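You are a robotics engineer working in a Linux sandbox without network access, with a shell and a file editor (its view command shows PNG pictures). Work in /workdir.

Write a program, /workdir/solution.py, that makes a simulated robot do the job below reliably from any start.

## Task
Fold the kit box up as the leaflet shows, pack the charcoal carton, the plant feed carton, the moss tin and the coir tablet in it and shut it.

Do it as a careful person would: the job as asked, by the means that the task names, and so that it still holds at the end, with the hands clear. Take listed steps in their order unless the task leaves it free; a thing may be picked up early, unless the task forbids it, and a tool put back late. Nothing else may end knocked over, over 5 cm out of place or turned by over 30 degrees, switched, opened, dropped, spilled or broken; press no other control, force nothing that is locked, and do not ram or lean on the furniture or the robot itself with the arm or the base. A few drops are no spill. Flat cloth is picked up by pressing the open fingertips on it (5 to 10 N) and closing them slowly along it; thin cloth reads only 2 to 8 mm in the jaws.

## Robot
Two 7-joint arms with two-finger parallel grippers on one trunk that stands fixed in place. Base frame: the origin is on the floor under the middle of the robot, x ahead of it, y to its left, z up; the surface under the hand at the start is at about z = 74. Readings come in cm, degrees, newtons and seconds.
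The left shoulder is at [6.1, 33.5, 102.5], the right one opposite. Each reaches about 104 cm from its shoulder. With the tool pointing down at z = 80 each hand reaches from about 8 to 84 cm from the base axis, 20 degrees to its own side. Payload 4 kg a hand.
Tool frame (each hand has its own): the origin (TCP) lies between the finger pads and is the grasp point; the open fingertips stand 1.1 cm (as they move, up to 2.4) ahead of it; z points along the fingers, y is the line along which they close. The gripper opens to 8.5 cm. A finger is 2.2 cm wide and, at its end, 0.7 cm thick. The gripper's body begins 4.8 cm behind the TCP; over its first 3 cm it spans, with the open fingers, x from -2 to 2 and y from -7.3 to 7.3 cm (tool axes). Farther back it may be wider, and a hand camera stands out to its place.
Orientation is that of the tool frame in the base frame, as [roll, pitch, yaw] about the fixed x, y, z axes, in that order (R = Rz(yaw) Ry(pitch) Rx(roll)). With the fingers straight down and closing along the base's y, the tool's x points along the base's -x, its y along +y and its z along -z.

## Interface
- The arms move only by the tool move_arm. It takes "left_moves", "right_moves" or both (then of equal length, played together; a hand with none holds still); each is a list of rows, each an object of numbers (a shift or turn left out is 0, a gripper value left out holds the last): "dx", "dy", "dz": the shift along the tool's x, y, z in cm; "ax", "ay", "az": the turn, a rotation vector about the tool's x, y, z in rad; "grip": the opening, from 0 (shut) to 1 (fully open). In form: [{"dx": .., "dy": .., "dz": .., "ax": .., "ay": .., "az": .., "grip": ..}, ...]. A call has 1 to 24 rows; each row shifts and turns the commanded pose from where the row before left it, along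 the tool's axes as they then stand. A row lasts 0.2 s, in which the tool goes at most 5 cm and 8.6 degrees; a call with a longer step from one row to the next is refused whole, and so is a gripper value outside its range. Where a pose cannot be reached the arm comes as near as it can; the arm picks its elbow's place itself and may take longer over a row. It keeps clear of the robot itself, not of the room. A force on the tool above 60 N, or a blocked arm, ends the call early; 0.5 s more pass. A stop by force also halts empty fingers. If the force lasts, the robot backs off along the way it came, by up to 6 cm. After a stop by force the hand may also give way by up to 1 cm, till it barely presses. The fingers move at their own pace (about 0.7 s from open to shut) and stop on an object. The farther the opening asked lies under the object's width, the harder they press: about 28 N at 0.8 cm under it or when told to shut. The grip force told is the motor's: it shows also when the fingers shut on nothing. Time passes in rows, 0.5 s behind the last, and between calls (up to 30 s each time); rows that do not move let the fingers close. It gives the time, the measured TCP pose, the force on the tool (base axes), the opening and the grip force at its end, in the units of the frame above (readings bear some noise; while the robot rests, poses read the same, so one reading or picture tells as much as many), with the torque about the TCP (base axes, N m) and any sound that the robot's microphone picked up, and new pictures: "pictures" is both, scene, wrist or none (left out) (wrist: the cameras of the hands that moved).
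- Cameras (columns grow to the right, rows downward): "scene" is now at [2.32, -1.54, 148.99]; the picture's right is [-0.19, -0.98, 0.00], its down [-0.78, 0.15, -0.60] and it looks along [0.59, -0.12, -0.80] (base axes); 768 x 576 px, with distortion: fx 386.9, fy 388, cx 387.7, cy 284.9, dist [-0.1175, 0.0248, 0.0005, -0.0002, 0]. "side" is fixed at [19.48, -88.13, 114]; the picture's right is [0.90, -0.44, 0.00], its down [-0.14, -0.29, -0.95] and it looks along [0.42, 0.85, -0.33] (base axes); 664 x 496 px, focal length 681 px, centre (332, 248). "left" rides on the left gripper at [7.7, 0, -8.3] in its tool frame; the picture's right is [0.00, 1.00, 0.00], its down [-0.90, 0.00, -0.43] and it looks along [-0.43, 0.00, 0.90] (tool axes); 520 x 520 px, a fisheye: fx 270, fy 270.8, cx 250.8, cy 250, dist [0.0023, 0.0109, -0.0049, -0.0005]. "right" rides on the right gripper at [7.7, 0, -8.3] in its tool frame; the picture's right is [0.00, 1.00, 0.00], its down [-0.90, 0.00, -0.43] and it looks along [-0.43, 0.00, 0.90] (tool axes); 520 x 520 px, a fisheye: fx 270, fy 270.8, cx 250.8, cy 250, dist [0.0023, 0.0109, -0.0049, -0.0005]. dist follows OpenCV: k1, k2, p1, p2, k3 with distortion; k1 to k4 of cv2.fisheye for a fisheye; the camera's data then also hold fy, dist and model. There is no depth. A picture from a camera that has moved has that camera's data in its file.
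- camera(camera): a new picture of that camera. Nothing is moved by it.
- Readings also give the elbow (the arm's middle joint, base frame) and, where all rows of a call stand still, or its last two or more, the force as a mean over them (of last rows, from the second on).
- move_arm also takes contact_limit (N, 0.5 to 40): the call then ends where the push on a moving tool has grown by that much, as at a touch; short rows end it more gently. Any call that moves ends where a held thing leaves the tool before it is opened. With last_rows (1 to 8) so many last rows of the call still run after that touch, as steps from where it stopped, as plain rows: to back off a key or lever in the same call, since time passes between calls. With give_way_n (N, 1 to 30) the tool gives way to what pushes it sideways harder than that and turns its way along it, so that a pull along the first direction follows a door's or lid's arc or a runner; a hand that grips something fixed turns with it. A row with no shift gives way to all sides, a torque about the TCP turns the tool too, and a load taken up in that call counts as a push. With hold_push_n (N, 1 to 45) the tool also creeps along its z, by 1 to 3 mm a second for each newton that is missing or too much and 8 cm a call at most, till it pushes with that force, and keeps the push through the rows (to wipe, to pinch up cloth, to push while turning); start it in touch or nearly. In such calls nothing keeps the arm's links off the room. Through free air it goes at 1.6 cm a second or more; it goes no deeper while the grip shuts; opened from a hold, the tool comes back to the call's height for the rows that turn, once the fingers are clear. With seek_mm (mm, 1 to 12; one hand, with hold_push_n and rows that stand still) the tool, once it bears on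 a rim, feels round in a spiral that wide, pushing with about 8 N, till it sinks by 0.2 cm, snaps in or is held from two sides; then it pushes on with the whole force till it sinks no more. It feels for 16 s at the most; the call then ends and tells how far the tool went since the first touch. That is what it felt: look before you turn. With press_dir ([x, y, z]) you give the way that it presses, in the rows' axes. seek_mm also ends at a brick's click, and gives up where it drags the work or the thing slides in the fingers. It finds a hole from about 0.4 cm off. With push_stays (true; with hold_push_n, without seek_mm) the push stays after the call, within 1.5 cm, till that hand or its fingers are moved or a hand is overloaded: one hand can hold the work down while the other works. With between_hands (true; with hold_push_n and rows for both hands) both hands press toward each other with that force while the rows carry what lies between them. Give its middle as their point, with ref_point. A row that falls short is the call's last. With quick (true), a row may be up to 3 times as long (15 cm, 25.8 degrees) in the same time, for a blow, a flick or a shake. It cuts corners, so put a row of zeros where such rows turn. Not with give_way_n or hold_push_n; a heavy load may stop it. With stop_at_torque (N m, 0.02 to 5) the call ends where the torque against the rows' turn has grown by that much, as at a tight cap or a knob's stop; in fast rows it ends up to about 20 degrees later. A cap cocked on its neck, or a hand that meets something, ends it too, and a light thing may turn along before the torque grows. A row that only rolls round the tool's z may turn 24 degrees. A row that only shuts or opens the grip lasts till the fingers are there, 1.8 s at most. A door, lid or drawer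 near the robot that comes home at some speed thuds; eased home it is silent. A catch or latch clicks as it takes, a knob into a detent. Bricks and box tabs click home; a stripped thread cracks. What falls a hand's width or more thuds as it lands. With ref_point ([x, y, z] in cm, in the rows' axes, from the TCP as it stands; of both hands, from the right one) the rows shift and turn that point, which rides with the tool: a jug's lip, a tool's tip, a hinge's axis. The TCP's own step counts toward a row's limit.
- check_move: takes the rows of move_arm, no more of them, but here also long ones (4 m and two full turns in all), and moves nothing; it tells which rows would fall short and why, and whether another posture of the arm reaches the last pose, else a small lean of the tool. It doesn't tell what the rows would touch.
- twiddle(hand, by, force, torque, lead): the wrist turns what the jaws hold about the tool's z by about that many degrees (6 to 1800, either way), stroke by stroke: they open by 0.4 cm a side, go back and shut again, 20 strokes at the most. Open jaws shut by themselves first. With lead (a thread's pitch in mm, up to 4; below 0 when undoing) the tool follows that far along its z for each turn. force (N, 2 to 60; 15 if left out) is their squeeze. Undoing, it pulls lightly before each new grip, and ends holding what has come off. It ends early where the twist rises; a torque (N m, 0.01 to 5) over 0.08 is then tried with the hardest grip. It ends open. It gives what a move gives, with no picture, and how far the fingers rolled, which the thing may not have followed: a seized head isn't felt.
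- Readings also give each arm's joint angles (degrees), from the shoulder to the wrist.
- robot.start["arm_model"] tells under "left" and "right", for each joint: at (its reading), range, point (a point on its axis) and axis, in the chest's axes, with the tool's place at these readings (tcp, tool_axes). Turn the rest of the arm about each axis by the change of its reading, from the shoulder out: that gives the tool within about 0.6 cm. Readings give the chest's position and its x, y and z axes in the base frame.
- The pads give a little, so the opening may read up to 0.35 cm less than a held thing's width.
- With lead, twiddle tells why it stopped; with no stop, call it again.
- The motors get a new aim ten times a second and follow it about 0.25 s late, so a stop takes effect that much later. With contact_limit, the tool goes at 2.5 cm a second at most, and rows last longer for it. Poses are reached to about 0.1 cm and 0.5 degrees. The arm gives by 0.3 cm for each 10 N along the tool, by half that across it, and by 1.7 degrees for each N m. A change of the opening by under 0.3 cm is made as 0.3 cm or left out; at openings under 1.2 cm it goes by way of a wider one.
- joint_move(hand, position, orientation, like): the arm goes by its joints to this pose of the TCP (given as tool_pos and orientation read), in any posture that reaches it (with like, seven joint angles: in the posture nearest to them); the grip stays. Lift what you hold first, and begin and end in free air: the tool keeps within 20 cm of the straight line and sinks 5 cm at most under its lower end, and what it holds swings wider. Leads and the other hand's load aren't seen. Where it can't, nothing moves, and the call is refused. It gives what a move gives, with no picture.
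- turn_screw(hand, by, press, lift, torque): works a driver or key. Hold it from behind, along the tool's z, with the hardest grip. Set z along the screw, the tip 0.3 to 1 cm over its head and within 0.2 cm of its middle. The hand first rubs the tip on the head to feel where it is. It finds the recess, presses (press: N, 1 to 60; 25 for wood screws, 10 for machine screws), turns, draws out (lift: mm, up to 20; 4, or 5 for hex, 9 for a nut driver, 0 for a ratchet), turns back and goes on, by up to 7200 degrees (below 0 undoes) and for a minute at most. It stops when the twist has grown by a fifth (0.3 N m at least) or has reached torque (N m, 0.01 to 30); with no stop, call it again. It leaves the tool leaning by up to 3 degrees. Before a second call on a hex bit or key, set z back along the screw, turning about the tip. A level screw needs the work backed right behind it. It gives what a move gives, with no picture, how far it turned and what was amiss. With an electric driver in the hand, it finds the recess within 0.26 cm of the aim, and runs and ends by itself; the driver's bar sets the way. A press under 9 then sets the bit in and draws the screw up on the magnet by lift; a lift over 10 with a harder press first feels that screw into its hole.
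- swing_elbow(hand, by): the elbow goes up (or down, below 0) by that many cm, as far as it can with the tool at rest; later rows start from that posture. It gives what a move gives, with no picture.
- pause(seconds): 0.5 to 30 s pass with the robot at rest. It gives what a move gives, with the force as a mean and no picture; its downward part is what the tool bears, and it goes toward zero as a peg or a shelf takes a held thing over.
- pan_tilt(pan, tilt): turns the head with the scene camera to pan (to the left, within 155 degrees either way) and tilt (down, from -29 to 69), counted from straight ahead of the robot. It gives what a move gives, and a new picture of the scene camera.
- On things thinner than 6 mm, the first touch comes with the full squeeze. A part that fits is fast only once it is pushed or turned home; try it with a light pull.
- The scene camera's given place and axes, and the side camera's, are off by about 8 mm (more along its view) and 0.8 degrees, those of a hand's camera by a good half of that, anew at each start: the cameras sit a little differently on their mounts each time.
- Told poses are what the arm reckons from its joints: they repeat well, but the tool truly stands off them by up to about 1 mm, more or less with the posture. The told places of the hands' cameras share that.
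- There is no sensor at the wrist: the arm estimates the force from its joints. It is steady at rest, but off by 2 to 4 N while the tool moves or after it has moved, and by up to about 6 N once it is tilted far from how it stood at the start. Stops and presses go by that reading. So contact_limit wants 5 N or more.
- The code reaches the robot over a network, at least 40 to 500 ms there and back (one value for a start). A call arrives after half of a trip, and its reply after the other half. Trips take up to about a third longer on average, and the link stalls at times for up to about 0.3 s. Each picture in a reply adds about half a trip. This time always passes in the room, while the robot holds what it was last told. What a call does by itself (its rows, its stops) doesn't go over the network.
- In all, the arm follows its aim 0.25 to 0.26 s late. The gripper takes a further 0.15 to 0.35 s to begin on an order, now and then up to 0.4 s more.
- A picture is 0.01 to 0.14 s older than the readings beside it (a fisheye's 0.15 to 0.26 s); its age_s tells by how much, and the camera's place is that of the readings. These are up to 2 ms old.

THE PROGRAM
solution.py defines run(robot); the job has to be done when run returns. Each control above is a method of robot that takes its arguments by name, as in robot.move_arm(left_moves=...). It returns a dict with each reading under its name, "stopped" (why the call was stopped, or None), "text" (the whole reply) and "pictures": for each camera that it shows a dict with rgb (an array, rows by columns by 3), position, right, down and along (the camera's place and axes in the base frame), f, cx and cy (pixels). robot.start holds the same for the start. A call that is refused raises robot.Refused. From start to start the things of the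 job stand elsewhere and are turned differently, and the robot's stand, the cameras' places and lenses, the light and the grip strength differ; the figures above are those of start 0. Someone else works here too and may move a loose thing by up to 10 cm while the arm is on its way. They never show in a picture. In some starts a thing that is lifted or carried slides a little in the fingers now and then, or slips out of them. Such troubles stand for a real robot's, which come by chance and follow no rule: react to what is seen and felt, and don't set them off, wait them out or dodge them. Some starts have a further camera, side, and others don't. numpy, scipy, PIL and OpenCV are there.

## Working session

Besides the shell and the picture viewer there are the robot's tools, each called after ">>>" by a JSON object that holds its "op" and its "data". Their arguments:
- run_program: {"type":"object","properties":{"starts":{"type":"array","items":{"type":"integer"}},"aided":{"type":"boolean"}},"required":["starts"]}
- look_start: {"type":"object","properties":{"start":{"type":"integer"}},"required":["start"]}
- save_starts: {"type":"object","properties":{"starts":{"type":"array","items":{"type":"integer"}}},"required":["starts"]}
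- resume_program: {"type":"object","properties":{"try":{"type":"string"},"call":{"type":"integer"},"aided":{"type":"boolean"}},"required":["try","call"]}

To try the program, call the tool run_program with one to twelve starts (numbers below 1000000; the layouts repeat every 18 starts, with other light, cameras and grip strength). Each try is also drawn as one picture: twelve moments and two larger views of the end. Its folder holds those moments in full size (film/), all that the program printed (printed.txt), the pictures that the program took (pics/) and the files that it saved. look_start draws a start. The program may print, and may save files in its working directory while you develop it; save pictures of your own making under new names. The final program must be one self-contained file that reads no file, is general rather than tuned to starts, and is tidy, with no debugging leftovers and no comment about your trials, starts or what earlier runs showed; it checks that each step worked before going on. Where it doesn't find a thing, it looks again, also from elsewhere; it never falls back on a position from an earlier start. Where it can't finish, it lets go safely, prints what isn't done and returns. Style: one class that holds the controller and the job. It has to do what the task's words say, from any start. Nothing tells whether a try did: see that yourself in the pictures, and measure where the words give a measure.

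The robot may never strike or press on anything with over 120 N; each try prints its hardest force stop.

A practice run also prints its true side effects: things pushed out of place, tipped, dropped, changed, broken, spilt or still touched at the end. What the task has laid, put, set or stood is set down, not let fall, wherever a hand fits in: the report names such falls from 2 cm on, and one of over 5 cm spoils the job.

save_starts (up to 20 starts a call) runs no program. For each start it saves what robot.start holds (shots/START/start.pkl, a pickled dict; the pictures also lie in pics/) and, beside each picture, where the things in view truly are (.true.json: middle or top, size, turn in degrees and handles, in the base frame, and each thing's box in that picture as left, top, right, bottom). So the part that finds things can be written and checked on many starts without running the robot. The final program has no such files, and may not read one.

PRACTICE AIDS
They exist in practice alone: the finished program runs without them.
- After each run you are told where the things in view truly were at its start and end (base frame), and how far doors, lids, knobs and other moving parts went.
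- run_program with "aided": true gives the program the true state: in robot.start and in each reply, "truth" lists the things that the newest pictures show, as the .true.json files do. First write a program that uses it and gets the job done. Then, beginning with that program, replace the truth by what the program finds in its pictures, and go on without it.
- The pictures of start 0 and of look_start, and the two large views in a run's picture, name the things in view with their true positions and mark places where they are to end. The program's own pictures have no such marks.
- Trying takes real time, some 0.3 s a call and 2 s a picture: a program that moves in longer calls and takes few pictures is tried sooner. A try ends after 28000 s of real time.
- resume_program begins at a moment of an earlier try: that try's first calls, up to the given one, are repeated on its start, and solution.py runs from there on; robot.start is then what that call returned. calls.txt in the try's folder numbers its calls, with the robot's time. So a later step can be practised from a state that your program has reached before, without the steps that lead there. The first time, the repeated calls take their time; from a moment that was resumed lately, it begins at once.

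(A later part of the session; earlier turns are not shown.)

>>> {"op": "run_program", "data": {"starts": [126,129,132,135,137,138,127,130,133,140]}}

```text
start 126: the program ran to its end; ended at 930 s after 416 calls; force stops 0; side effects: none; picture: runs/042_start126/film.png
truly, at the start (base frame, cm): kit box middle [55.3, 7.0, 74.1], turned 22.0 degrees; charcoal carton middle [59.9, -23.4, 75.0], turned 27.0 degrees; kit box inside top [55.2, 7.2, 74.3], turned 22.0 degrees; plant feed carton middle [75.6, -32.4, 75.0], turned -162.0 degrees; moss tin middle [47.5, -23.6, 75.0], turned -102.0 degrees; coir tablet middle [54.0, -34.2, 74.9], turned -148.0 degrees; kit box back wall middle [51.0, 17.4, 74.1], turned to -0.0 degrees (shut 90.0, open 0.0); kit box left side middle [45.4, 2.9, 74.1], turned to -0.0 degrees (shut 90.0, open 0.0); kit box right side middle [65.2, 11.0, 74.1], turned to -0.0 degrees (shut 90.0, open 0.0); kit box left back ear middle [41.1, 13.3, 74.1], turned to 0.0 degrees (shut 90.0, open 0.0); kit box right back ear middle [61.0, 21.4, 74.1], turned to 0.0 degrees (shut 90.0, open 0.0); kit box front wall middle [59.5, -3.4, 74.1], turned to -0.0 degrees (shut 90.0, open 0.0); kit box lid middle [47.0, 27.3, 74.1], turned to 0.0 degrees (shut 90.0, open 0.0); kit box wall top middle [60.6, -6.1, 74.1], turned to -0.0 degrees (shut 90.0, open 0.0); kit box left front ear middle [49.6, -7.5, 74.1], turned to -0.0 degrees (shut 90.0, open 0.0); kit box right front ear middle [69.4, 0.6, 74.1], turned to -0.0 degrees (shut 90.0, open 0.0)
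truly, at the end (base frame, cm): kit box middle [54.6, 6.1, 74.1], turned 3.0 degrees; charcoal carton middle [51.3, 2.8, 75.3], turned 93.0 degrees; kit box inside top [54.5, 6.3, 74.3], turned 3.0 degrees; plant feed carton middle [58.2, 9.6, 75.3], turned -87.0 degrees; moss tin middle [51.3, 9.9, 75.3], turned -17.0 degrees; coir tablet middle [57.9, 2.5, 75.2], turned -114.0 degrees; kit box wall top middle [55.1, -2.2, 79.3], turned to 89.7 degrees (shut 90.0, open 0.0); kit box left front ear middle [49.8, -2.5, 76.7], turned to 89.6 degrees (shut 90.0, open 0.0); kit box left back ear middle [48.7, 14.1, 76.7], turned to 89.5 degrees (shut 90.0, open 0.0); kit box front wall middle [55.1, -2.5, 76.7], turned to 89.4 degrees (shut 90.0, open 0.0); kit box lid flap middle [55.0, -1.4, 77.0], turned to 86.7 degrees (shut 90.0, open 0.0); kit box inner wall middle [55.0, -1.8, 76.7], turned to 89.5 degrees (shut 90.0, open 0.0); kit box back wall middle [54.0, 14.9, 76.7], turned to 87.6 degrees (shut 90.0, open 0.0); kit box right front ear middle [60.3, -1.9, 76.7], turned to 89.6 degrees (shut 90.0, open 0.0); kit box lid middle [54.5, 6.8, 79.2], turned to 93.0 degrees (shut 90.0, open 0.0); kit box right back ear middle [59.3, 14.8, 76.7], turned to 89.4 degrees (shut 90.0, open 0.0)
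truly, parts that move: kit box back wall turns from 90 (shut) to 0 (open) degrees: -0 at the start, -0.3 to 90.6 on the way, 87.6 at the end; kit box left side turns from 90 (shut) to 0 (open) degrees: -0 at the start, -0 to 158.1 on the way, 89.8 at the end; kit box right side turns from 90 (shut) to 0 (open) degrees: -0 at the start, -0 to 159.2 on the way, 89.6 at the end; kit box left back ear turns from 90 (shut) to 0 (open) degrees: 0 at the start, -69.4 to 146 on the way, 89.5 at the end; kit box right back ear turns from 90 (shut) to 0 (open) degrees: 0 at the start, -72.8 to 145.2 on the way, 89.4 at the end; kit box front wall turns from 90 (shut) to 0 (open) degrees: -0 at the start, -0 to 90.5 on the way, 89.4 at the end; kit box lid turns from 90 (shut) to 0 (open) degrees: 0 at the start, -1.8 to 93 on the way, 93 at the end; kit box wall top turns from 90 (shut) to 0 (open) degrees: -0 at the start, -0 to 97.5 on the way, 89.7 at the end
pack the plant feed carton: the plant feed carton has been moved
pack the moss tin: stopped in row 14 (right hand): the held thing left the tool; the commanded pose is now the measured one
The box is folded, packed and shut.

start 129: the program ran to its end; ended at 888 s after 420 calls; force stops 0; side effects: none; picture: runs/042_start129/film.png
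truly, at the start (base frame, cm): kit box middle [55.6, 9.9, 74.1], turned 23.0 degrees; charcoal carton middle [62.9, -17.8, 75.0], turned 38.0 degrees; kit box inside top [55.5, 10.1, 74.3], turned 23.0 degrees; plant feed carton middle [87.6, -9.9, 75.0], turned 43.0 degrees; moss tin middle [44.7, -14.8, 75.0], turned 146.0 degrees; coir tablet middle [53.7, -11.7, 74.9], turned -13.0 degrees; kit box back wall middle [51.1, 20.2, 74.1], turned to -0.0 degrees (shut 90.0, open 0.0); kit box left back ear middle [41.3, 15.9, 74.1], turned to 0.0 degrees (shut 90.0, open 0.0); kit box right back ear middle [61.0, 24.4, 74.1], turned to 0.0 degrees (shut 90.0, open 0.0); kit box lid middle [46.9, 30.0, 74.1], turned to -0.0 degrees (shut 90.0, open 0.0); kit box left side middle [45.8, 5.6, 74.1], turned to -0.0 degrees (shut 90.0, open 0.0); kit box right side middle [65.4, 14.2, 74.1], turned to -0.0 degrees (shut 90.0, open 0.0); kit box left lid wing middle [37.9, 26.5, 74.1], turned to 0.0 degrees (shut 90.0, open 0.0); kit box right lid wing middle [55.6, 34.2, 74.1], turned to 0.0 degrees (shut 90.0, open 0.0); kit box front wall middle [60.1, -0.4, 74.1], turned to -0.0 degrees (shut 90.0, open 0.0); kit box lid flap middle [42.8, 39.4, 74.1], turned to 0.0 degrees (shut 90.0, open 0.0)
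truly, at the end (base frame, cm): kit box middle [53.1, 10.4, 74.1], turned 0.0 degrees; charcoal carton middle [49.8, 7.1, 75.3], turned 90.0 degrees; kit box inside top [53.1, 10.5, 74.3], turned 0.0 degrees; plant feed carton middle [57.2, 13.5, 75.3], turned 90.0 degrees; moss tin middle [50.2, 14.2, 75.3], turned 175.0 degrees; coir tablet middle [56.3, 6.4, 75.2], turned 17.0 degrees; kit box wall top middle [53.1, 2.0, 79.3], turned to 90.2 degrees (shut 90.0, open 0.0); kit box left front ear middle [47.9, 2.1, 76.7], turned to 89.6 degrees (shut 90.0, open 0.0); kit box front wall middle [53.1, 1.7, 76.7], turned to 89.4 degrees (shut 90.0, open 0.0); kit box left back ear middle [47.9, 18.7, 76.7], turned to 89.4 degrees (shut 90.0, open 0.0); kit box lid flap middle [53.1, 2.8, 76.9], turned to 86.5 degrees (shut 90.0, open 0.0); kit box inner wall middle [53.1, 2.4, 76.7], turned to 89.0 degrees (shut 90.0, open 0.0); kit box back wall middle [53.2, 19.1, 76.7], turned to 87.6 degrees (shut 90.0, open 0.0); kit box right front ear middle [58.3, 2.0, 76.7], turned to 89.6 degrees (shut 90.0, open 0.0); kit box lid middle [53.2, 11.1, 79.1], turned to 93.2 degrees (shut 90.0, open 0.0); kit box right back ear middle [58.5, 18.7, 76.7], turned to 89.5 degrees (shut 90.0, open 0.0)
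truly, parts that move: kit box back wall turns from 90 (shut) to 0 (open) degrees: -0 at the start, -0.3 to 90.6 on the way, 87.6 at the end; kit box left back ear turns from 90 (shut) to 0 (open) degrees: 0 at the start, -68 to 145.3 on the way, 89.4 at the end; kit box right back ear turns from 90 (shut) to 0 (open) degrees: 0 at the start, -72.5 to 146.7 on the way, 89.5 at the end; kit box lid turns from 90 (shut) to 0 (open) degrees: -0 at the start, -2.3 to 93.2 on the way, 93.2 at the end; kit box left side turns from 90 (shut) to 0 (open) degrees: -0 at the start, -0 to 157.6 on the way, 89.6 at the end; kit box right side turns from 90 (shut) to 0 (open) degrees: -0 at the start, -0 to 159.1 on the way, 89.8 at the end; kit box left lid wing turns from 90 (shut) to 0 (open) degrees: 0 at the start, -0.4 to 159.5 on the way, 93.6 at the end; kit box right lid wing turns from 90 (shut) to 0 (open) degrees: 0 at the start, 0 to 156.5 on the way, 92.1 at the end
The box is folded, packed and shut.

start 132: the program ran to its end; ended at 822 s after 385 calls; force stops 0; side effects: none; picture: runs/042_start132/film.png
truly, at the start (base frame, cm): kit box middle [48.1, 13.2, 74.1], turned 13.0 degrees; charcoal carton middle [66.8, -3.6, 75.0], turned 119.0 degrees; kit box inside top [48.0, 13.4, 74.3], turned 13.0 degrees; plant feed carton middle [63.9, -16.8, 75.0], turned -60.0 degrees; moss tin middle [42.4, -16.9, 75.0], turned -54.0 degrees; coir tablet middle [80.4, -14.5, 74.9], turned -86.0 degrees; kit box inner wall middle [52.0, -3.3, 74.1], turned to -0.0 degrees (shut 90.0, open 0.0); kit box back wall middle [45.5, 24.1, 74.1], turned to -0.0 degrees (shut 90.0, open 0.0); kit box left back ear middle [35.1, 21.6, 74.1],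 turned to 0.0 degrees (shut 90.0, open 0.0); kit box left side middle [37.7, 10.7, 74.1], turned to -0.0 degrees (shut 90.0, open 0.0); kit box wall top middle [51.3, -0.5, 74.1], turned to -0.0 degrees (shut 90.0, open 0.0); kit box front wall middle [50.7, 2.3, 74.1], turned to -0.0 degrees (shut 90.0, open 0.0); kit box left front ear middle [40.3, -0.2, 74.1], turned to -0.0 degrees (shut 90.0, open 0.0); kit box lid middle [43.0, 34.6, 74.1], turned to -0.0 degrees (shut 90.0, open 0.0); kit box right back ear middle [55.9, 26.6, 74.1], turned to 0.0 degrees (shut 90.0, open 0.0); kit box left lid wing middle [33.5, 32.6, 74.1], turned to 0.0 degrees (shut 90.0, open 0.0)
truly, at the end (base frame, cm): kit box middle [51.7, 13.8, 74.1], turned 1.0 degrees; charcoal carton middle [48.2, 10.5, 75.3], turned 91.0 degrees; kit box inside top [51.7, 14.0, 74.3], turned 1.0 degrees; plant feed carton middle [54.5, 16.7, 75.3], turned -89.0 degrees; moss tin middle [48.7, 17.6, 75.3], turned -23.0 degrees; coir tablet middle [54.9, 10.2, 75.2], turned -25.0 degrees; kit box wall top middle [51.9, 5.5, 79.2], turned to 91.0 degrees (shut 90.0, open 0.0); kit box left front ear middle [46.7, 5.3, 76.7], turned to 89.6 degrees (shut 90.0, open 0.0); kit box front wall middle [51.9, 5.1, 76.7], turned to 89.4 degrees (shut 90.0, open 0.0); kit box left back ear middle [46.2, 22.0, 76.7], turned to 89.5 degrees (shut 90.0, open 0.0); kit box lid flap middle [51.9, 6.3, 77.0], turned to 86.8 degrees (shut 90.0, open 0.0); kit box inner wall middle [51.9, 5.8, 76.7], turned to 88.2 degrees (shut 90.0, open 0.0); kit box back wall middle [51.5, 22.6, 76.7], turned to 87.6 degrees (shut 90.0, open 0.0); kit box right front ear middle [57.1, 5.6, 76.7], turned to 89.6 degrees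 (shut 90.0, open 0.0); kit box lid middle [51.7, 14.5, 79.2], turned to 93.0 degrees (shut 90.0, open 0.0); kit box left lid wing middle [44.0, 14.0, 77.2], turned to 90.6 degrees (shut 90.0, open 0.0)
truly, parts that move: kit box inner wall turns from 90 (shut) to 0 (open) degrees: -0 at the start, -0 to 109 on the way, 88.2 at the end; kit box back wall turns from 90 (shut) to 0 (open) degrees: -0 at the start, -2.1 to 90.5 on the way, 87.6 at the end; kit box left back ear turns from 90 (shut) to 0 (open) degrees: 0 at the start, -64.7 to 145.9 on the way, 89.5 at the end; kit box left side turns from 90 (shut) to 0 (open) degrees: -0 at the start, -0 to 156.7 on the way, 89.8 at the end; kit box wall top turns from 90 (shut) to 0 (open) degrees: -0 at the start, -0 to 97.7 on the way, 91 at the end; kit box front wall turns from 90 (shut) to 0 (open) degrees: -0 at the start, -0 to 90.5 on the way, 89.4 at the end; kit box left front ear turns from 90 (shut) to 0 (open) degrees: -0 at the start, -64.7 to 145.2 on the way, 89.6 at the end; kit box lid turns from 90 (shut) to 0 (open) degrees: -0 at the start, -2.1 to 93 on the way, 93 at the end
The box is folded, packed and shut.

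start 135: the program ran to its end; ended at 822 s after 386 calls; force stops 0; side effects: none; picture: runs/042_start135/film.png
truly, at the start (base frame, cm): kit box middle [48.0, 14.9, 74.1], turned 0.0 degrees; charcoal carton middle [57.2, -16.9, 75.0], turned 52.0 degrees; kit box inside top [48.0, 15.1, 74.3], turned 0.0 degrees; plant feed carton middle [67.8, -2.1, 75.0], turned 29.0 degrees; moss tin middle [39.7, -15.3, 75.0], turned -25.0 degrees; coir tablet middle [53.9, -8.8, 74.9], turned -6.0 degrees; kit box right back ear middle [58.7, 26.1, 74.1], turned to 0.0 degrees (shut 90.0, open 0.0); kit box back wall middle [48.0, 26.1, 74.1], turned to -0.0 degrees (shut 90.0, open 0.0); kit box right lid wing middle [57.6, 37.2, 74.1], turned to 0.0 degrees (shut 90.0, open 0.0); kit box lid middle [47.9, 36.8, 74.1], turned to 0.0 degrees (shut 90.0, open 0.0); kit box right side middle [58.7, 15.0, 74.1], turned to -0.0 degrees (shut 90.0, open 0.0); kit box left back ear middle [37.3, 26.0, 74.1], turned to 0.0 degrees (shut 90.0, open 0.0); kit box left lid wing middle [38.2, 37.1, 74.1], turned to 0.0 degrees (shut 90.0, open 0.0); kit box lid flap middle [47.9, 47.1, 74.1], turned to 0.0 degrees (shut 90.0, open 0.0); box leaflet middle [85.0, 22.3, 87.3], turned -85.0 degrees; kit box left side middle [37.3, 14.9, 74.1], turned to -0.0 degrees (shut 90.0, open 0.0)
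truly, at the end (base frame, cm): kit box middle [48.2, 17.3, 74.1], turned 2.0 degrees; charcoal carton middle [44.9, 13.9, 75.3], turned 93.0 degrees; kit box inside top [48.2, 17.5, 74.3], turned 2.0 degrees; plant feed carton middle [51.2, 20.2, 75.3], turned 93.0 degrees; moss tin middle [45.1, 21.2, 75.3], turned 7.0 degrees; coir tablet middle [51.7, 13.8, 75.2], turned 28.0 degrees; kit box wall top middle [48.6, 8.9, 79.2], turned to 91.7 degrees (shut 90.0, open 0.0); kit box left front ear middle [43.3, 8.8, 76.7], turned to 89.6 degrees (shut 90.0, open 0.0); kit box front wall middle [48.6, 8.6, 76.7], turned to 89.4 degrees (shut 90.0, open 0.0); kit box left back ear middle [42.6, 25.4, 76.7], turned to 89.4 degrees (shut 90.0, open 0.0); kit box lid flap middle [48.5, 9.8, 76.9], turned to 86.6 degrees (shut 90.0, open 0.0); kit box inner wall middle [48.5, 9.3, 76.7], turned to 87.5 degrees (shut 90.0, open 0.0); kit box back wall middle [47.9, 26.1, 76.7], turned to 87.6 degrees (shut 90.0, open 0.0); kit box right front ear middle [53.8, 9.2, 76.7], turned to 89.6 degrees (shut 90.0, open 0.0); kit box lid middle [48.2, 18.0, 79.1], turned to 93.1 degrees (shut 90.0, open 0.0); kit box left lid wing middle [40.5, 17.4, 77.2], turned to 90.5 degrees (shut 90.0, open 0.0)
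truly, parts that move: kit box right back ear turns from 90 (shut) to 0 (open) degrees: 0 at the start, -71 to 143.9 on the way, 89.4 at the end; kit box back wall turns from 90 (shut) to 0 (open) degrees: -0 at the start, -0 to 90.6 on the way, 87.6 at the end; kit box right lid wing turns from 90 (shut) to 0 (open) degrees: 0 at the start, -0.2 to 159.9 on the way, 93.9 at the end; kit box lid turns from 90 (shut) to 0 (open) degrees: 0 at the start, -1.9 to 93.1 on the way, 93.1 at the end; kit box right side turns from 90 (shut) to 0 (open) degrees: -0 at the start, -0 to 158.6 on the way, 89.5 at the end; kit box left back ear turns from 90 (shut) to 0 (open) degrees: 0 at the start, -69.7 to 145.7 on the way, 89.4 at the end; kit box left lid wing turns from 90 (shut) to 0 (open) degrees: 0 at the start, -0.3 to 153.8 on the way, 90.5 at the end; kit box lid flap turns from 90 (shut) to 0 (open) degrees: 0 at the start, 0 to 120.2 on the way, 86.6 at the end
The box is folded, packed and shut.

start 137: the program ran to its end; ended at 843 s after 388 calls; force stops 0; side effects: none; picture: runs/042_start137/film.png
truly, at the start (base frame, cm): kit box middle [50.9, 7.3, 74.1], turned -28.0 degrees; charcoal carton middle [47.6, -20.0, 75.0], turned -13.0 degrees; kit box inside top [51.0, 7.4, 74.3], turned -28.0 degrees; plant feed carton middle [62.6, -26.7, 75.0], turned -90.0 degrees; moss tin middle [49.8, -27.7, 75.0], turned 14.0 degrees; coir tablet middle [66.6, -15.8, 74.9], turned 121.0 degrees; kit box left side middle [41.5, 12.3, 74.1], turned to -0.0 degrees (shut 90.0, open 0.0); kit box left front ear middle [36.2, 2.4, 74.1], turned to -0.0 degrees (shut 90.0, open 0.0); kit box front wall middle [45.6, -2.6, 74.1], turned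 to -0.0 degrees (shut 90.0, open 0.0); kit box left back ear middle [46.7, 22.2, 74.1], turned to 0.0 degrees (shut 90.0, open 0.0); kit box back wall middle [56.2, 17.2, 74.1], turned to -0.0 degrees (shut 90.0, open 0.0); kit box wall top middle [44.3, -5.2, 74.1], turned to -0.0 degrees (shut 90.0, open 0.0); kit box right side middle [60.4, 2.3, 74.1], turned to -0.0 degrees (shut 90.0, open 0.0); kit box inner wall middle [42.9, -7.7, 74.1], turned to -0.0 degrees (shut 90.0, open 0.0); kit box right front ear middle [55.1, -7.7, 74.1], turned to -0.0 degrees (shut 90.0, open 0.0); kit box right back ear middle [65.6, 12.1, 74.1], turned to 0.0 degrees (shut 90.0, open 0.0)
truly, at the end (base frame, cm): kit box middle [51.4, 6.8, 74.1], turned -1.0 degrees; charcoal carton middle [47.9, 3.8, 75.3], turned 89.0 degrees; kit box inside top [51.4, 6.9, 74.3], turned -1.0 degrees; plant feed carton middle [55.3, 9.9, 75.3], turned -91.0 degrees; moss tin middle [48.5, 10.8, 75.3], turned 43.0 degrees; coir tablet middle [54.4, 2.9, 75.2], turned 152.0 degrees; kit box wall top middle [51.2, -1.6, 79.2], turned to 91.8 degrees (shut 90.0, open 0.0); kit box left front ear middle [46.0, -1.5, 76.7], turned to 89.6 degrees (shut 90.0, open 0.0); kit box left back ear middle [46.2, 15.2, 76.7], turned to 89.4 degrees (shut 90.0, open 0.0); kit box front wall middle [51.2, -1.9, 76.7], turned to 89.4 degrees (shut 90.0, open 0.0); kit box lid flap middle [51.3, -0.8, 77.0], turned to 86.9 degrees (shut 90.0, open 0.0); kit box inner wall middle [51.2, -1.2, 76.7], turned to 87.4 degrees (shut 90.0, open 0.0); kit box back wall middle [51.5, 15.5, 76.7], turned to 87.6 degrees (shut 90.0, open 0.0); kit box lid middle [51.4, 7.5, 79.2], turned to 92.8 degrees (shut 90.0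, open 0.0); kit box right front ear middle [56.5, -1.7, 76.7], turned to 89.6 degrees (shut 90.0, open 0.0); kit box left lid wing middle [43.8, 7.3, 77.2], turned to 92.6 degrees (shut 90.0, open 0.0)
truly, parts that move: kit box left side turns from 90 (shut) to 0 (open) degrees: -0 at the start, -0 to 157.8 on the way, 89.7 at the end; kit box left front ear turns from 90 (shut) to 0 (open) degrees: -0 at the start, -68.3 to 145.4 on the way, 89.6 at the end; kit box front wall turns from 90 (shut) to 0 (open) degrees: -0 at the start, -0 to 90.5 on the way, 89.4 at the end; kit box left back ear turns from 90 (shut) to 0 (open) degrees: 0 at the start, -68.3 to 146.2 on the way, 89.4 at the end; kit box back wall turns from 90 (shut) to 0 (open) degrees: -0 at the start, -2.1 to 90.5 on the way, 87.6 at the end; kit box wall top turns from 90 (shut) to 0 (open) degrees: -0 at the start, -0 to 98.3 on the way, 91.8 at the end; kit box right side turns from 90 (shut) to 0 (open) degrees: -0 at the start, -0 to 158.6 on the way, 89.4 at the end; kit box inner wall turns from 90 (shut) to 0 (open) degrees: -0 at the start, -0 to 109.9 on the way, 87.4 at the end
The box is folded, packed and shut.

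start 138: the program ran to its end; ended at 932 s after 384 calls; force stops 0; side effects: none; picture: runs/042_start138/film.png
truly, at the start (base frame, cm): kit box middle [65.1, 9.0, 74.1], turned 26.0 degrees; charcoal carton middle [55.9, -33.6, 75.0], turned -17.0 degrees; kit box inside top [65.0, 9.2, 74.3], turned 26.0 degrees; plant feed carton middle [70.1, -23.4, 75.0], turned -102.0 degrees; moss tin middle [52.9, -25.3, 75.0], turned -100.0 degrees; coir tablet middle [76.2, -14.3, 74.9], turned 162.0 degrees; kit box left back ear middle [50.5, 14.3, 74.1], turned to 0.0 degrees (shut 90.0, open 0.0); kit box back wall middle [60.1, 19.1, 74.1], turned to -0.0 degrees (shut 90.0, open 0.0); kit box left side middle [55.5, 4.3, 74.1], turned to -0.0 degrees (shut 90.0, open 0.0); kit box left lid wing middle [46.5, 24.7, 74.1], turned to 0.0 degrees (shut 90.0, open 0.0); kit box lid middle [55.3, 28.7, 74.1], turned to 0.0 degrees (shut 90.0, open 0.0); kit box right back ear middle [69.7, 23.8, 74.1], turned to 0.0 degrees (shut 90.0, open 0.0); kit box left front ear middle [60.5, -5.8, 74.1], turned to -0.0 degrees (shut 90.0, open 0.0); kit box right side middle [74.7, 13.8, 74.1], turned to -0.0 degrees (shut 90.0, open 0.0); kit box right lid wing middle [63.8, 33.3, 74.1], turned to 0.0 degrees (shut 90.0, open 0.0); kit box front wall middle [70.1, -1.0, 74.1], turned to -0.0 degrees (shut 90.0, open 0.0)
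truly, at the end (base frame, cm): kit box middle [57.3, 6.9, 74.1], turned 6.0 degrees; charcoal carton middle [54.1, 3.5, 75.3], turned 96.0 degrees; kit box inside top [57.3, 7.1, 74.3], turned 6.0 degrees; plant feed carton middle [60.9, 10.3, 75.3], turned -84.0 degrees; moss tin middle [53.9, 10.4, 75.3], turned -64.0 degrees; coir tablet middle [60.7, 3.4, 75.2], turned -162.0 degrees; kit box wall top middle [58.2, -1.4, 79.2], turned to 91.9 degrees (shut 90.0, open 0.0); kit box left front ear middle [53.0, -1.9, 76.7], turned to 89.6 degrees (shut 90.0, open 0.0); kit box left back ear middle [51.2, 14.7, 76.7], turned to 89.5 degrees (shut 90.0, open 0.0); kit box lid flap middle [58.1, -0.6, 77.0], turned to 86.9 degrees (shut 90.0, open 0.0); kit box front wall middle [58.2, -1.8, 76.7], turned to 89.4 degrees (shut 90.0, open 0.0); kit box inner wall middle [58.1, -1.0, 76.7], turned to 87.3 degrees (shut 90.0, open 0.0); kit box back wall middle [56.5, 15.6, 76.7], turned to 87.6 degrees (shut 90.0, open 0.0); kit box lid middle [57.3, 7.6, 79.2], turned to 92.8 degrees (shut 90.0, open 0.0); kit box right front ear middle [63.4, -0.9, 76.7], turned to 89.6 degrees (shut 90.0, open 0.0); kit box left lid wing middle [49.7, 6.5, 77.2], turned to 92.9 degrees (shut 90.0, open 0.0)
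truly, parts that move: kit box left back ear turns from 90 (shut) to 0 (open) degrees: 0 at the start, -71.5 to 146.5 on the way, 89.5 at the end; kit box back wall turns from 90 (shut) to 0 (open) degrees: -0 at the start, -2.1 to 90.5 on the way, 87.6 at the end; kit box left side turns from 90 (shut) to 0 (open) degrees: -0 at the start, -0.1 to 158.8 on the way, 89.8 at the end; kit box left lid wing turns from 90 (shut) to 0 (open) degrees: 0 at the start, -0.4 to 157.5 on the way, 92.9 at the end; kit box lid turns from 90 (shut) to 0 (open) degrees: 0 at the start, -2.9 to 92.8 on the way, 92.8 at the end; kit box right back ear turns from 90 (shut) to 0 (open) degrees: 0 at the start, -74.1 to 146.3 on the way, 89.4 at the end; kit box left front ear turns from 90 (shut) to 0 (open) degrees: -0 at the start, -71.6 to 146.1 on the way, 89.6 at the end; kit box right side turns from 90 (shut) to 0 (open) degrees: -0 at the start, -0 to 159.6 on the way, 89.7 at the end
The box is folded, packed and shut.

start 127: the program ran to its end; ended at 806 s after 392 calls; force stops 0; side effects: none; picture: runs/042_start127/film.png
truly, at the start (base frame, cm): kit box middle [46.3, 15.3, 74.1], turned 35.0 degrees; charcoal carton middle [67.4, -10.9, 75.0], turned -102.0 degrees; kit box inside top [46.2, 15.4, 74.3], turned 35.0 degrees; plant feed carton middle [41.7, -9.6, 75.0], turned -171.0 degrees; moss tin middle [55.4, -9.4, 75.0], turned -172.0 degrees; coir tablet middle [57.0, -18.6, 74.9], turned -7.0 degrees; kit box back wall middle [39.9, 24.5, 74.1], turned to -0.0 degrees (shut 90.0, open 0.0); kit box left side middle [37.5, 9.2, 74.1], turned to -0.0 degrees (shut 90.0, open 0.0); kit box left back ear middle [31.2, 18.4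, 74.1], turned to 0.0 degrees (shut 90.0, open 0.0); kit box right side middle [55.1, 21.4, 74.1], turned to -0.0 degrees (shut 90.0, open 0.0); kit box front wall middle [52.7, 6.1, 74.1], turned to -0.0 degrees (shut 90.0, open 0.0); kit box right back ear middle [48.7, 30.6, 74.1], turned to 0.0 degrees (shut 90.0, open 0.0); kit box left front ear middle [44.0, -0.1, 74.1], turned to -0.0 degrees (shut 90.0, open 0.0); kit box wall top middle [54.4, 3.7, 74.1], turned to -0.0 degrees (shut 90.0, open 0.0); kit box inner wall middle [56.0, 1.3, 74.1], turned to -0.0 degrees (shut 90.0, open 0.0); kit box lid middle [33.8, 33.3, 74.1], turned to -0.0 degrees (shut 90.0, open 0.0)
truly, at the end (base frame, cm): kit box middle [48.8, 15.8, 74.1], turned 0.0 degrees; charcoal carton middle [45.2, 12.6, 75.3], turned -89.0 degrees; kit box inside top [48.8, 15.9, 74.3], turned 0.0 degrees; plant feed carton middle [52.7, 19.0, 75.3], turned -89.0 degrees; moss tin middle [45.7, 19.7, 75.3], turned -141.0 degrees; coir tablet middle [52.1, 12.0, 75.2], turned 25.0 degrees; kit box wall top middle [48.9, 7.4, 79.2], turned to 92.1 degrees (shut 90.0, open 0.0); kit box left front ear middle [43.6, 7.4, 76.7], turned to 89.6 degrees (shut 90.0, open 0.0); kit box front wall middle [48.9, 7.1, 76.7], turned to 89.4 degrees (shut 90.0, open 0.0); kit box left back ear middle [43.4, 24.1, 76.7], turned to 89.5 degrees (shut 90.0, open 0.0); kit box lid flap middle [48.8, 8.3, 77.0], turned to 86.6 degrees (shut 90.0, open 0.0); kit box inner wall middle [48.8, 7.8, 76.7], turned to 87.1 degrees (shut 90.0, open 0.0); kit box back wall middle [48.7, 24.5, 76.7], turned to 87.6 degrees (shut 90.0, open 0.0); kit box right front ear middle [54.1, 7.5, 76.7], turned to 89.6 degrees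 (shut 90.0, open 0.0); kit box lid middle [48.8, 16.5, 79.2], turned to 93.1 degrees (shut 90.0, open 0.0); kit box left lid wing middle [41.2, 16.1, 77.2], turned to 92.2 degrees (shut 90.0, open 0.0)
truly, parts that move: kit box back wall turns from 90 (shut) to 0 (open) degrees: -0 at the start, -0 to 90.5 on the way, 87.6 at the end; kit box left side turns from 90 (shut) to 0 (open) degrees: -0 at the start, -0 to 158.4 on the way, 90 at the end; kit box left back ear turns from 90 (shut) to 0 (open) degrees: 0 at the start, -70.3 to 146.2 on the way, 89.5 at the end; kit box right side turns from 90 (shut) to 0 (open) degrees: -0 at the start, -0 to 158.8 on the way, 89.5 at the end; kit box front wall turns from 90 (shut) to 0 (open) degrees: -0 at the start, -0 to 90.5 on the way, 89.4 at the end; kit box right back ear turns from 90 (shut) to 0 (open) degrees: 0 at the start, -71.7 to 144.5 on the way, 89.4 at the end; kit box left front ear turns from 90 (shut) to 0 (open) degrees: -0 at the start, -70.4 to 146.6 on the way, 89.6 at the end; kit box wall top turns from 90 (shut) to 0 (open) degrees: -0 at the start, -0 to 97.4 on the way, 92.1 at the end
The box is folded, packed and shut.

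start 130: the program ran to its end; ended at 897 s after 405 calls; force stops 0; side effects: none; picture: runs/042_start130/film.png
truly, at the start (base frame, cm): kit box middle [57.5, 10.0, 74.1], turned 17.0 degrees; charcoal carton middle [66.3, -16.1, 75.0], turned 176.0 degrees; kit box inside top [57.4, 10.2, 74.3], turned 17.0 degrees; plant feed carton middle [81.5, -8.0, 75.0], turned 154.0 degrees; moss tin middle [51.6, -18.7, 75.0], turned 3.0 degrees; coir tablet middle [89.8, -9.5, 74.9], turned 18.0 degrees; kit box left side middle [47.2, 6.9, 74.1], turned to -0.0 degrees (shut 90.0, open 0.0); kit box left back ear middle [44.0, 17.5, 74.1], turned to 0.0 degrees (shut 90.0, open 0.0); kit box back wall middle [54.2, 20.7, 74.1], turned to -0.0 degrees (shut 90.0, open 0.0); kit box left front ear middle [50.5, -3.9, 74.1], turned to -0.0 degrees (shut 90.0, open 0.0); kit box left lid wing middle [41.7, 28.4, 74.1], turned to 0.0 degrees (shut 90.0, open 0.0); kit box front wall middle [60.8, -0.7, 74.1], turned to -0.0 degrees (shut 90.0, open 0.0); kit box inner wall middle [62.5, -6.2, 74.1], turned to -0.0 degrees (shut 90.0, open 0.0); kit box lid middle [51.0, 31.0, 74.1], turned to 0.0 degrees (shut 90.0, open 0.0); kit box wall top middle [61.6, -3.5, 74.1], turned to -0.0 degrees (shut 90.0, open 0.0); kit box right side middle [67.7, 13.1, 74.1], turned to -0.0 degrees (shut 90.0, open 0.0)
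truly, at the end (base frame, cm): kit box middle [55.7, 7.5, 74.1], turned 0.0 degrees; charcoal carton middle [52.4, 4.7, 75.3], turned -90.0 degrees; kit box inside top [55.7, 7.7, 74.3], turned 0.0 degrees; plant feed carton middle [59.7, 10.8, 75.3], turned -90.0 degrees; moss tin middle [52.9, 11.7, 75.3], turned 29.0 degrees; coir tablet middle [58.9, 3.7, 75.2], turned 63.0 degrees; kit box wall top middle [55.7, -0.9, 79.2], turned to 90.7 degrees (shut 90.0, open 0.0); kit box left front ear middle [50.4, -0.8, 76.7], turned to 89.6 degrees (shut 90.0, open 0.0); kit box front wall middle [55.7, -1.2, 76.7], turned to 89.4 degrees (shut 90.0, open 0.0); kit box lid flap middle [55.7, 0.0, 76.9], turned to 86.5 degrees (shut 90.0, open 0.0); kit box left back ear middle [50.5, 15.9, 76.7], turned to 89.4 degrees (shut 90.0, open 0.0); kit box inner wall middle [55.7, -0.5, 76.7], turned to 88.5 degrees (shut 90.0, open 0.0); kit box back wall middle [55.8, 16.3, 76.7], turned to 87.6 degrees (shut 90.0, open 0.0); kit box right front ear middle [60.9, -0.9, 76.7], turned to 89.6 degrees (shut 90.0, open 0.0); kit box lid middle [55.7, 8.2, 79.1], turned to 93.3 degrees (shut 90.0, open 0.0); kit box left lid wing middle [48.0, 7.9, 77.1], turned to 90.3 degrees (shut 90.0, open 0.0)
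truly, parts that move: kit box left side turns from 90 (shut) to 0 (open) degrees: -0 at the start, -0 to 156.3 on the way, 89.7 at the end; kit box left back ear turns from 90 (shut) to 0 (open) degrees: 0 at the start, -63.3 to 145.1 on the way, 89.4 at the end; kit box back wall turns from 90 (shut) to 0 (open) degrees: -0 at the start, -2.1 to 90.5 on the way, 87.6 at the end; kit box left front ear turns from 90 (shut) to 0 (open) degrees: -0 at the start, -63.4 to 145 on the way, 89.6 at the end; kit box left lid wing turns from 90 (shut) to 0 (open) degrees: 0 at the start, -0.2 to 153.4 on the way, 90.3 at the end; kit box front wall turns from 90 (shut) to 0 (open) degrees: -0 at the start, -0 to 90.5 on the way, 89.4 at the end; kit box inner wall turns from 90 (shut) to 0 (open) degrees: -0 at the start, -0 to 109.3 on the way, 88.5 at the end; kit box lid turns from 90 (shut) to 0 (open) degrees: 0 at the start, -1.9 to 93.3 on the way, 93.3 at the end
The box is folded, packed and shut.

start 133: the program ran to its end; ended at 934 s after 430 calls; force stops 0; side effects: none; picture: runs/042_start133/film.png
truly, at the start (base frame, cm): kit box middle [55.5, 25.0, 74.1], turned 0.0 degrees; charcoal carton middle [44.6, -13.8, 75.0], turned -70.0 degrees; kit box inside top [55.5, 25.1, 74.3], turned 0.0 degrees; plant feed carton middle [56.6, -2.5, 75.0], turned 177.0 degrees; moss tin middle [45.8, -1.8, 75.0], turned 27.0 degrees; coir tablet middle [65.0, -5.0, 74.9], turned 113.0 degrees; kit box left side middle [44.8, 25.0, 74.1], turned to -0.0 degrees (shut 90.0, open 0.0); kit box left back ear middle [44.9, 36.2, 74.1], turned to 0.0 degrees (shut 90.0, open 0.0); kit box back wall middle [55.6, 36.2, 74.1], turned to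 -0.0 degrees (shut 90.0, open 0.0); kit box left front ear middle [44.7, 13.8, 74.1], turned to -0.0 degrees (shut 90.0, open 0.0); kit box front wall middle [55.4, 13.7, 74.1], turned to -0.0 degrees (shut 90.0, open 0.0); kit box inner wall middle [55.4, 8.0, 74.1], turned to -0.0 degrees (shut 90.0, open 0.0); kit box left lid wing middle [46.0, 47.3, 74.1], turned to 0.0 degrees (shut 90.0, open 0.0); kit box wall top middle [55.4, 10.8, 74.1], turned to -0.0 degrees (shut 90.0, open 0.0); kit box right side middle [66.2, 24.9, 74.1], turned to -0.0 degrees (shut 90.0, open 0.0); kit box lid middle [55.7, 46.9, 74.1], turned to 0.0 degrees (shut 90.0, open 0.0)
truly, at the end (base frame, cm): kit box middle [48.6, 14.8, 74.1], turned 0.0 degrees; charcoal carton middle [44.7, 11.9, 75.3], turned -93.0 degrees; kit box inside top [48.6, 15.0, 74.3], turned 0.0 degrees; plant feed carton middle [52.9, 16.3, 75.3], turned -92.0 degrees; moss tin middle [45.9, 18.8, 75.3], turned 59.0 degrees; coir tablet middle [50.7, 10.6, 75.2], turned 143.0 degrees; kit box wall top middle [48.6, 6.5, 79.2], turned to 91.1 degrees (shut 90.0, open 0.0); kit box left front ear middle [43.4, 6.5, 76.7], turned to 89.6 degrees (shut 90.0, open 0.0); kit box left back ear middle [43.3, 23.2, 76.7], turned to 89.5 degrees (shut 90.0, open 0.0); kit box front wall middle [48.6, 6.1, 76.7], turned to 89.4 degrees (shut 90.0, open 0.0); kit box lid flap middle [48.6, 7.3, 77.0], turned to 86.7 degrees (shut 90.0, open 0.0); kit box inner wall middle [48.6, 6.9, 76.7], turned to 88.1 degrees (shut 90.0, open 0.0); kit box back wall middle [48.6, 23.6, 76.7], turned to 87.6 degrees (shut 90.0, open 0.0); kit box right front ear middle [53.8, 6.5, 76.7], turned to 89.6 degrees (shut 90.0,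 open 0.0); kit box lid middle [48.6, 15.5, 79.2], turned to 93.0 degrees (shut 90.0, open 0.0); kit box right back ear middle [53.9, 23.2, 76.7], turned to 89.5 degrees (shut 90.0, open 0.0)
truly, parts that move: kit box left side turns from 90 (shut) to 0 (open) degrees: -0 at the start, -0 to 158.9 on the way, 89.9 at the end; kit box left back ear turns from 90 (shut) to 0 (open) degrees: 0 at the start, -71.9 to 145.8 on the way, 89.5 at the end; kit box back wall turns from 90 (shut) to 0 (open) degrees: -0 at the start, -0.4 to 90.5 on the way, 87.6 at the end; kit box left front ear turns from 90 (shut) to 0 (open) degrees: -0 at the start, -71.9 to 143.8 on the way, 89.6 at the end; kit box front wall turns from 90 (shut) to 0 (open) degrees: -0 at the start, -0 to 90.6 on the way, 89.4 at the end; kit box inner wall turns from 90 (shut) to 0 (open) degrees: -0 at the start, -0 to 108.4 on the way, 88.1 at the end; kit box left lid wing turns from 90 (shut) to 0 (open) degrees: 0 at the start, -0.2 to 159.2 on the way, 93.9 at the end; kit box wall top turns from 90 (shut) to 0 (open) degrees: -0 at the start, -0 to 97.6 on the way, 91.1 at the end
pack the plant feed carton: stopped in row 14 (right hand): the held thing left the tool; the commanded pose is now the measured one
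The box is folded, packed and shut.

start 140: the program ran to its end; ended at 958 s after 388 calls; force stops 0; side effects: none; picture: runs/042_start140/film.png
truly, at the start (base frame, cm): kit box middle [63.3, 7.8, 74.1], turned -1.0 degrees; charcoal carton middle [62.1, -23.7, 75.0], turned -157.0 degrees; kit box inside top [63.3, 7.9, 74.3], turned -1.0 degrees; plant feed carton middle [45.8, -29.0, 75.0], turned -140.0 degrees; moss tin middle [40.9, -16.2, 75.0], turned -166.0 degrees; coir tablet middle [70.8, -20.8, 74.9], turned 39.0 degrees; kit box left side middle [52.6, 8.0, 74.1], turned to -0.0 degrees (shut 90.0, open 0.0); kit box left back ear middle [52.8, 19.2, 74.1], turned to 0.0 degrees (shut 90.0, open 0.0); kit box inner wall middle [62.9, -9.2, 74.1], turned to -0.0 degrees (shut 90.0, open 0.0); kit box left front ear middle [52.3, -3.3, 74.1], turned to -0.0 degrees (shut 90.0, open 0.0); kit box wall top middle [63.0, -6.4, 74.1], turned to -0.0 degrees (shut 90.0, open 0.0); kit box back wall middle [63.5, 19.0, 74.1], turned to -0.0 degrees (shut 90.0, open 0.0); kit box left lid wing middle [54.1, 30.2, 74.1], turned to 0.0 degrees (shut 90.0, open 0.0); kit box front wall middle [63.0, -3.5, 74.1], turned to -0.0 degrees (shut 90.0, open 0.0); kit box lid middle [63.8, 29.7, 74.1], turned to 0.0 degrees (shut 90.0, open 0.0); kit box right front ear middle [73.7, -3.7, 74.1], turned to -0.0 degrees (shut 90.0, open 0.0)
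truly, at the end (base frame, cm): kit box middle [57.4, 6.7, 74.1], turned 1.0 degrees; charcoal carton middle [54.0, 3.5, 75.3], turned -89.0 degrees; kit box inside top [57.4, 6.9, 74.3], turned 1.0 degrees; plant feed carton middle [61.2, 10.0, 75.3], turned -88.0 degrees; moss tin middle [54.4, 10.7, 75.3], turned -135.0 degrees; coir tablet middle [60.7, 3.1, 75.2], turned 71.0 degrees; kit box wall top middle [57.6, -1.6, 79.2], turned to 92.6 degrees (shut 90.0, open 0.0); kit box left front ear middle [52.3, -1.7, 76.7], turned to 89.6 degrees (shut 90.0, open 0.0); kit box front wall middle [57.6, -1.9, 76.7], turned to 89.5 degrees (shut 90.0, open 0.0); kit box lid flap middle [57.6, -0.8, 76.9], turned to 86.5 degrees (shut 90.0, open 0.0); kit box left back ear middle [52.0, 15.0, 76.7], turned to 89.5 degrees (shut 90.0, open 0.0); kit box inner wall middle [57.6, -1.2, 76.7], turned to 86.6 degrees (shut 90.0, open 0.0); kit box back wall middle [57.3, 15.5, 76.7], turned to 87.6 degrees (shut 90.0, open 0.0); kit box right front ear middle [62.8, -1.5, 76.7], turned to 89.6 degrees (shut 90.0, open 0.0); kit box lid middle [57.4, 7.4, 79.1], turned to 93.2 degrees (shut 90.0, open 0.0); kit box left lid wing middle [49.8, 7.0, 77.1], turned to 93.0 degrees (shut 90.0, open 0.0)
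truly, parts that move: kit box left side turns from 90 (shut) to 0 (open) degrees: -0 at the start, -0 to 157.5 on the way, 90 at the end; kit box left back ear turns from 90 (shut) to 0 (open) degrees: 0 at the start, -67.4 to 146.2 on the way, 89.5 at the end; kit box inner wall turns from 90 (shut) to 0 (open) degrees: -0 at the start, -0 to 98.9 on the way, 86.6 at the end; kit box left front ear turns from 90 (shut) to 0 (open) degrees: -0 at the start, -67.5 to 145.5 on the way, 89.6 at the end; kit box wall top turns from 90 (shut) to 0 (open) degrees: -0 at the start, -0 to 97.1 on the way, 92.6 at the end; kit box back wall turns from 90 (shut) to 0 (open) degrees: -0 at the start, -0.3 to 90.5 on the way, 87.6 at the end; kit box left lid wing turns from 90 (shut) to 0 (open) degrees: 0 at the start, -0.5 to 157.2 on the way, 93 at the end; kit box front wall turns from 90 (shut) to 0 (open) degrees: -0 at the start, -0 to 90.5 on the way, 89.5 at the end
The box is folded, packed and shut.
```

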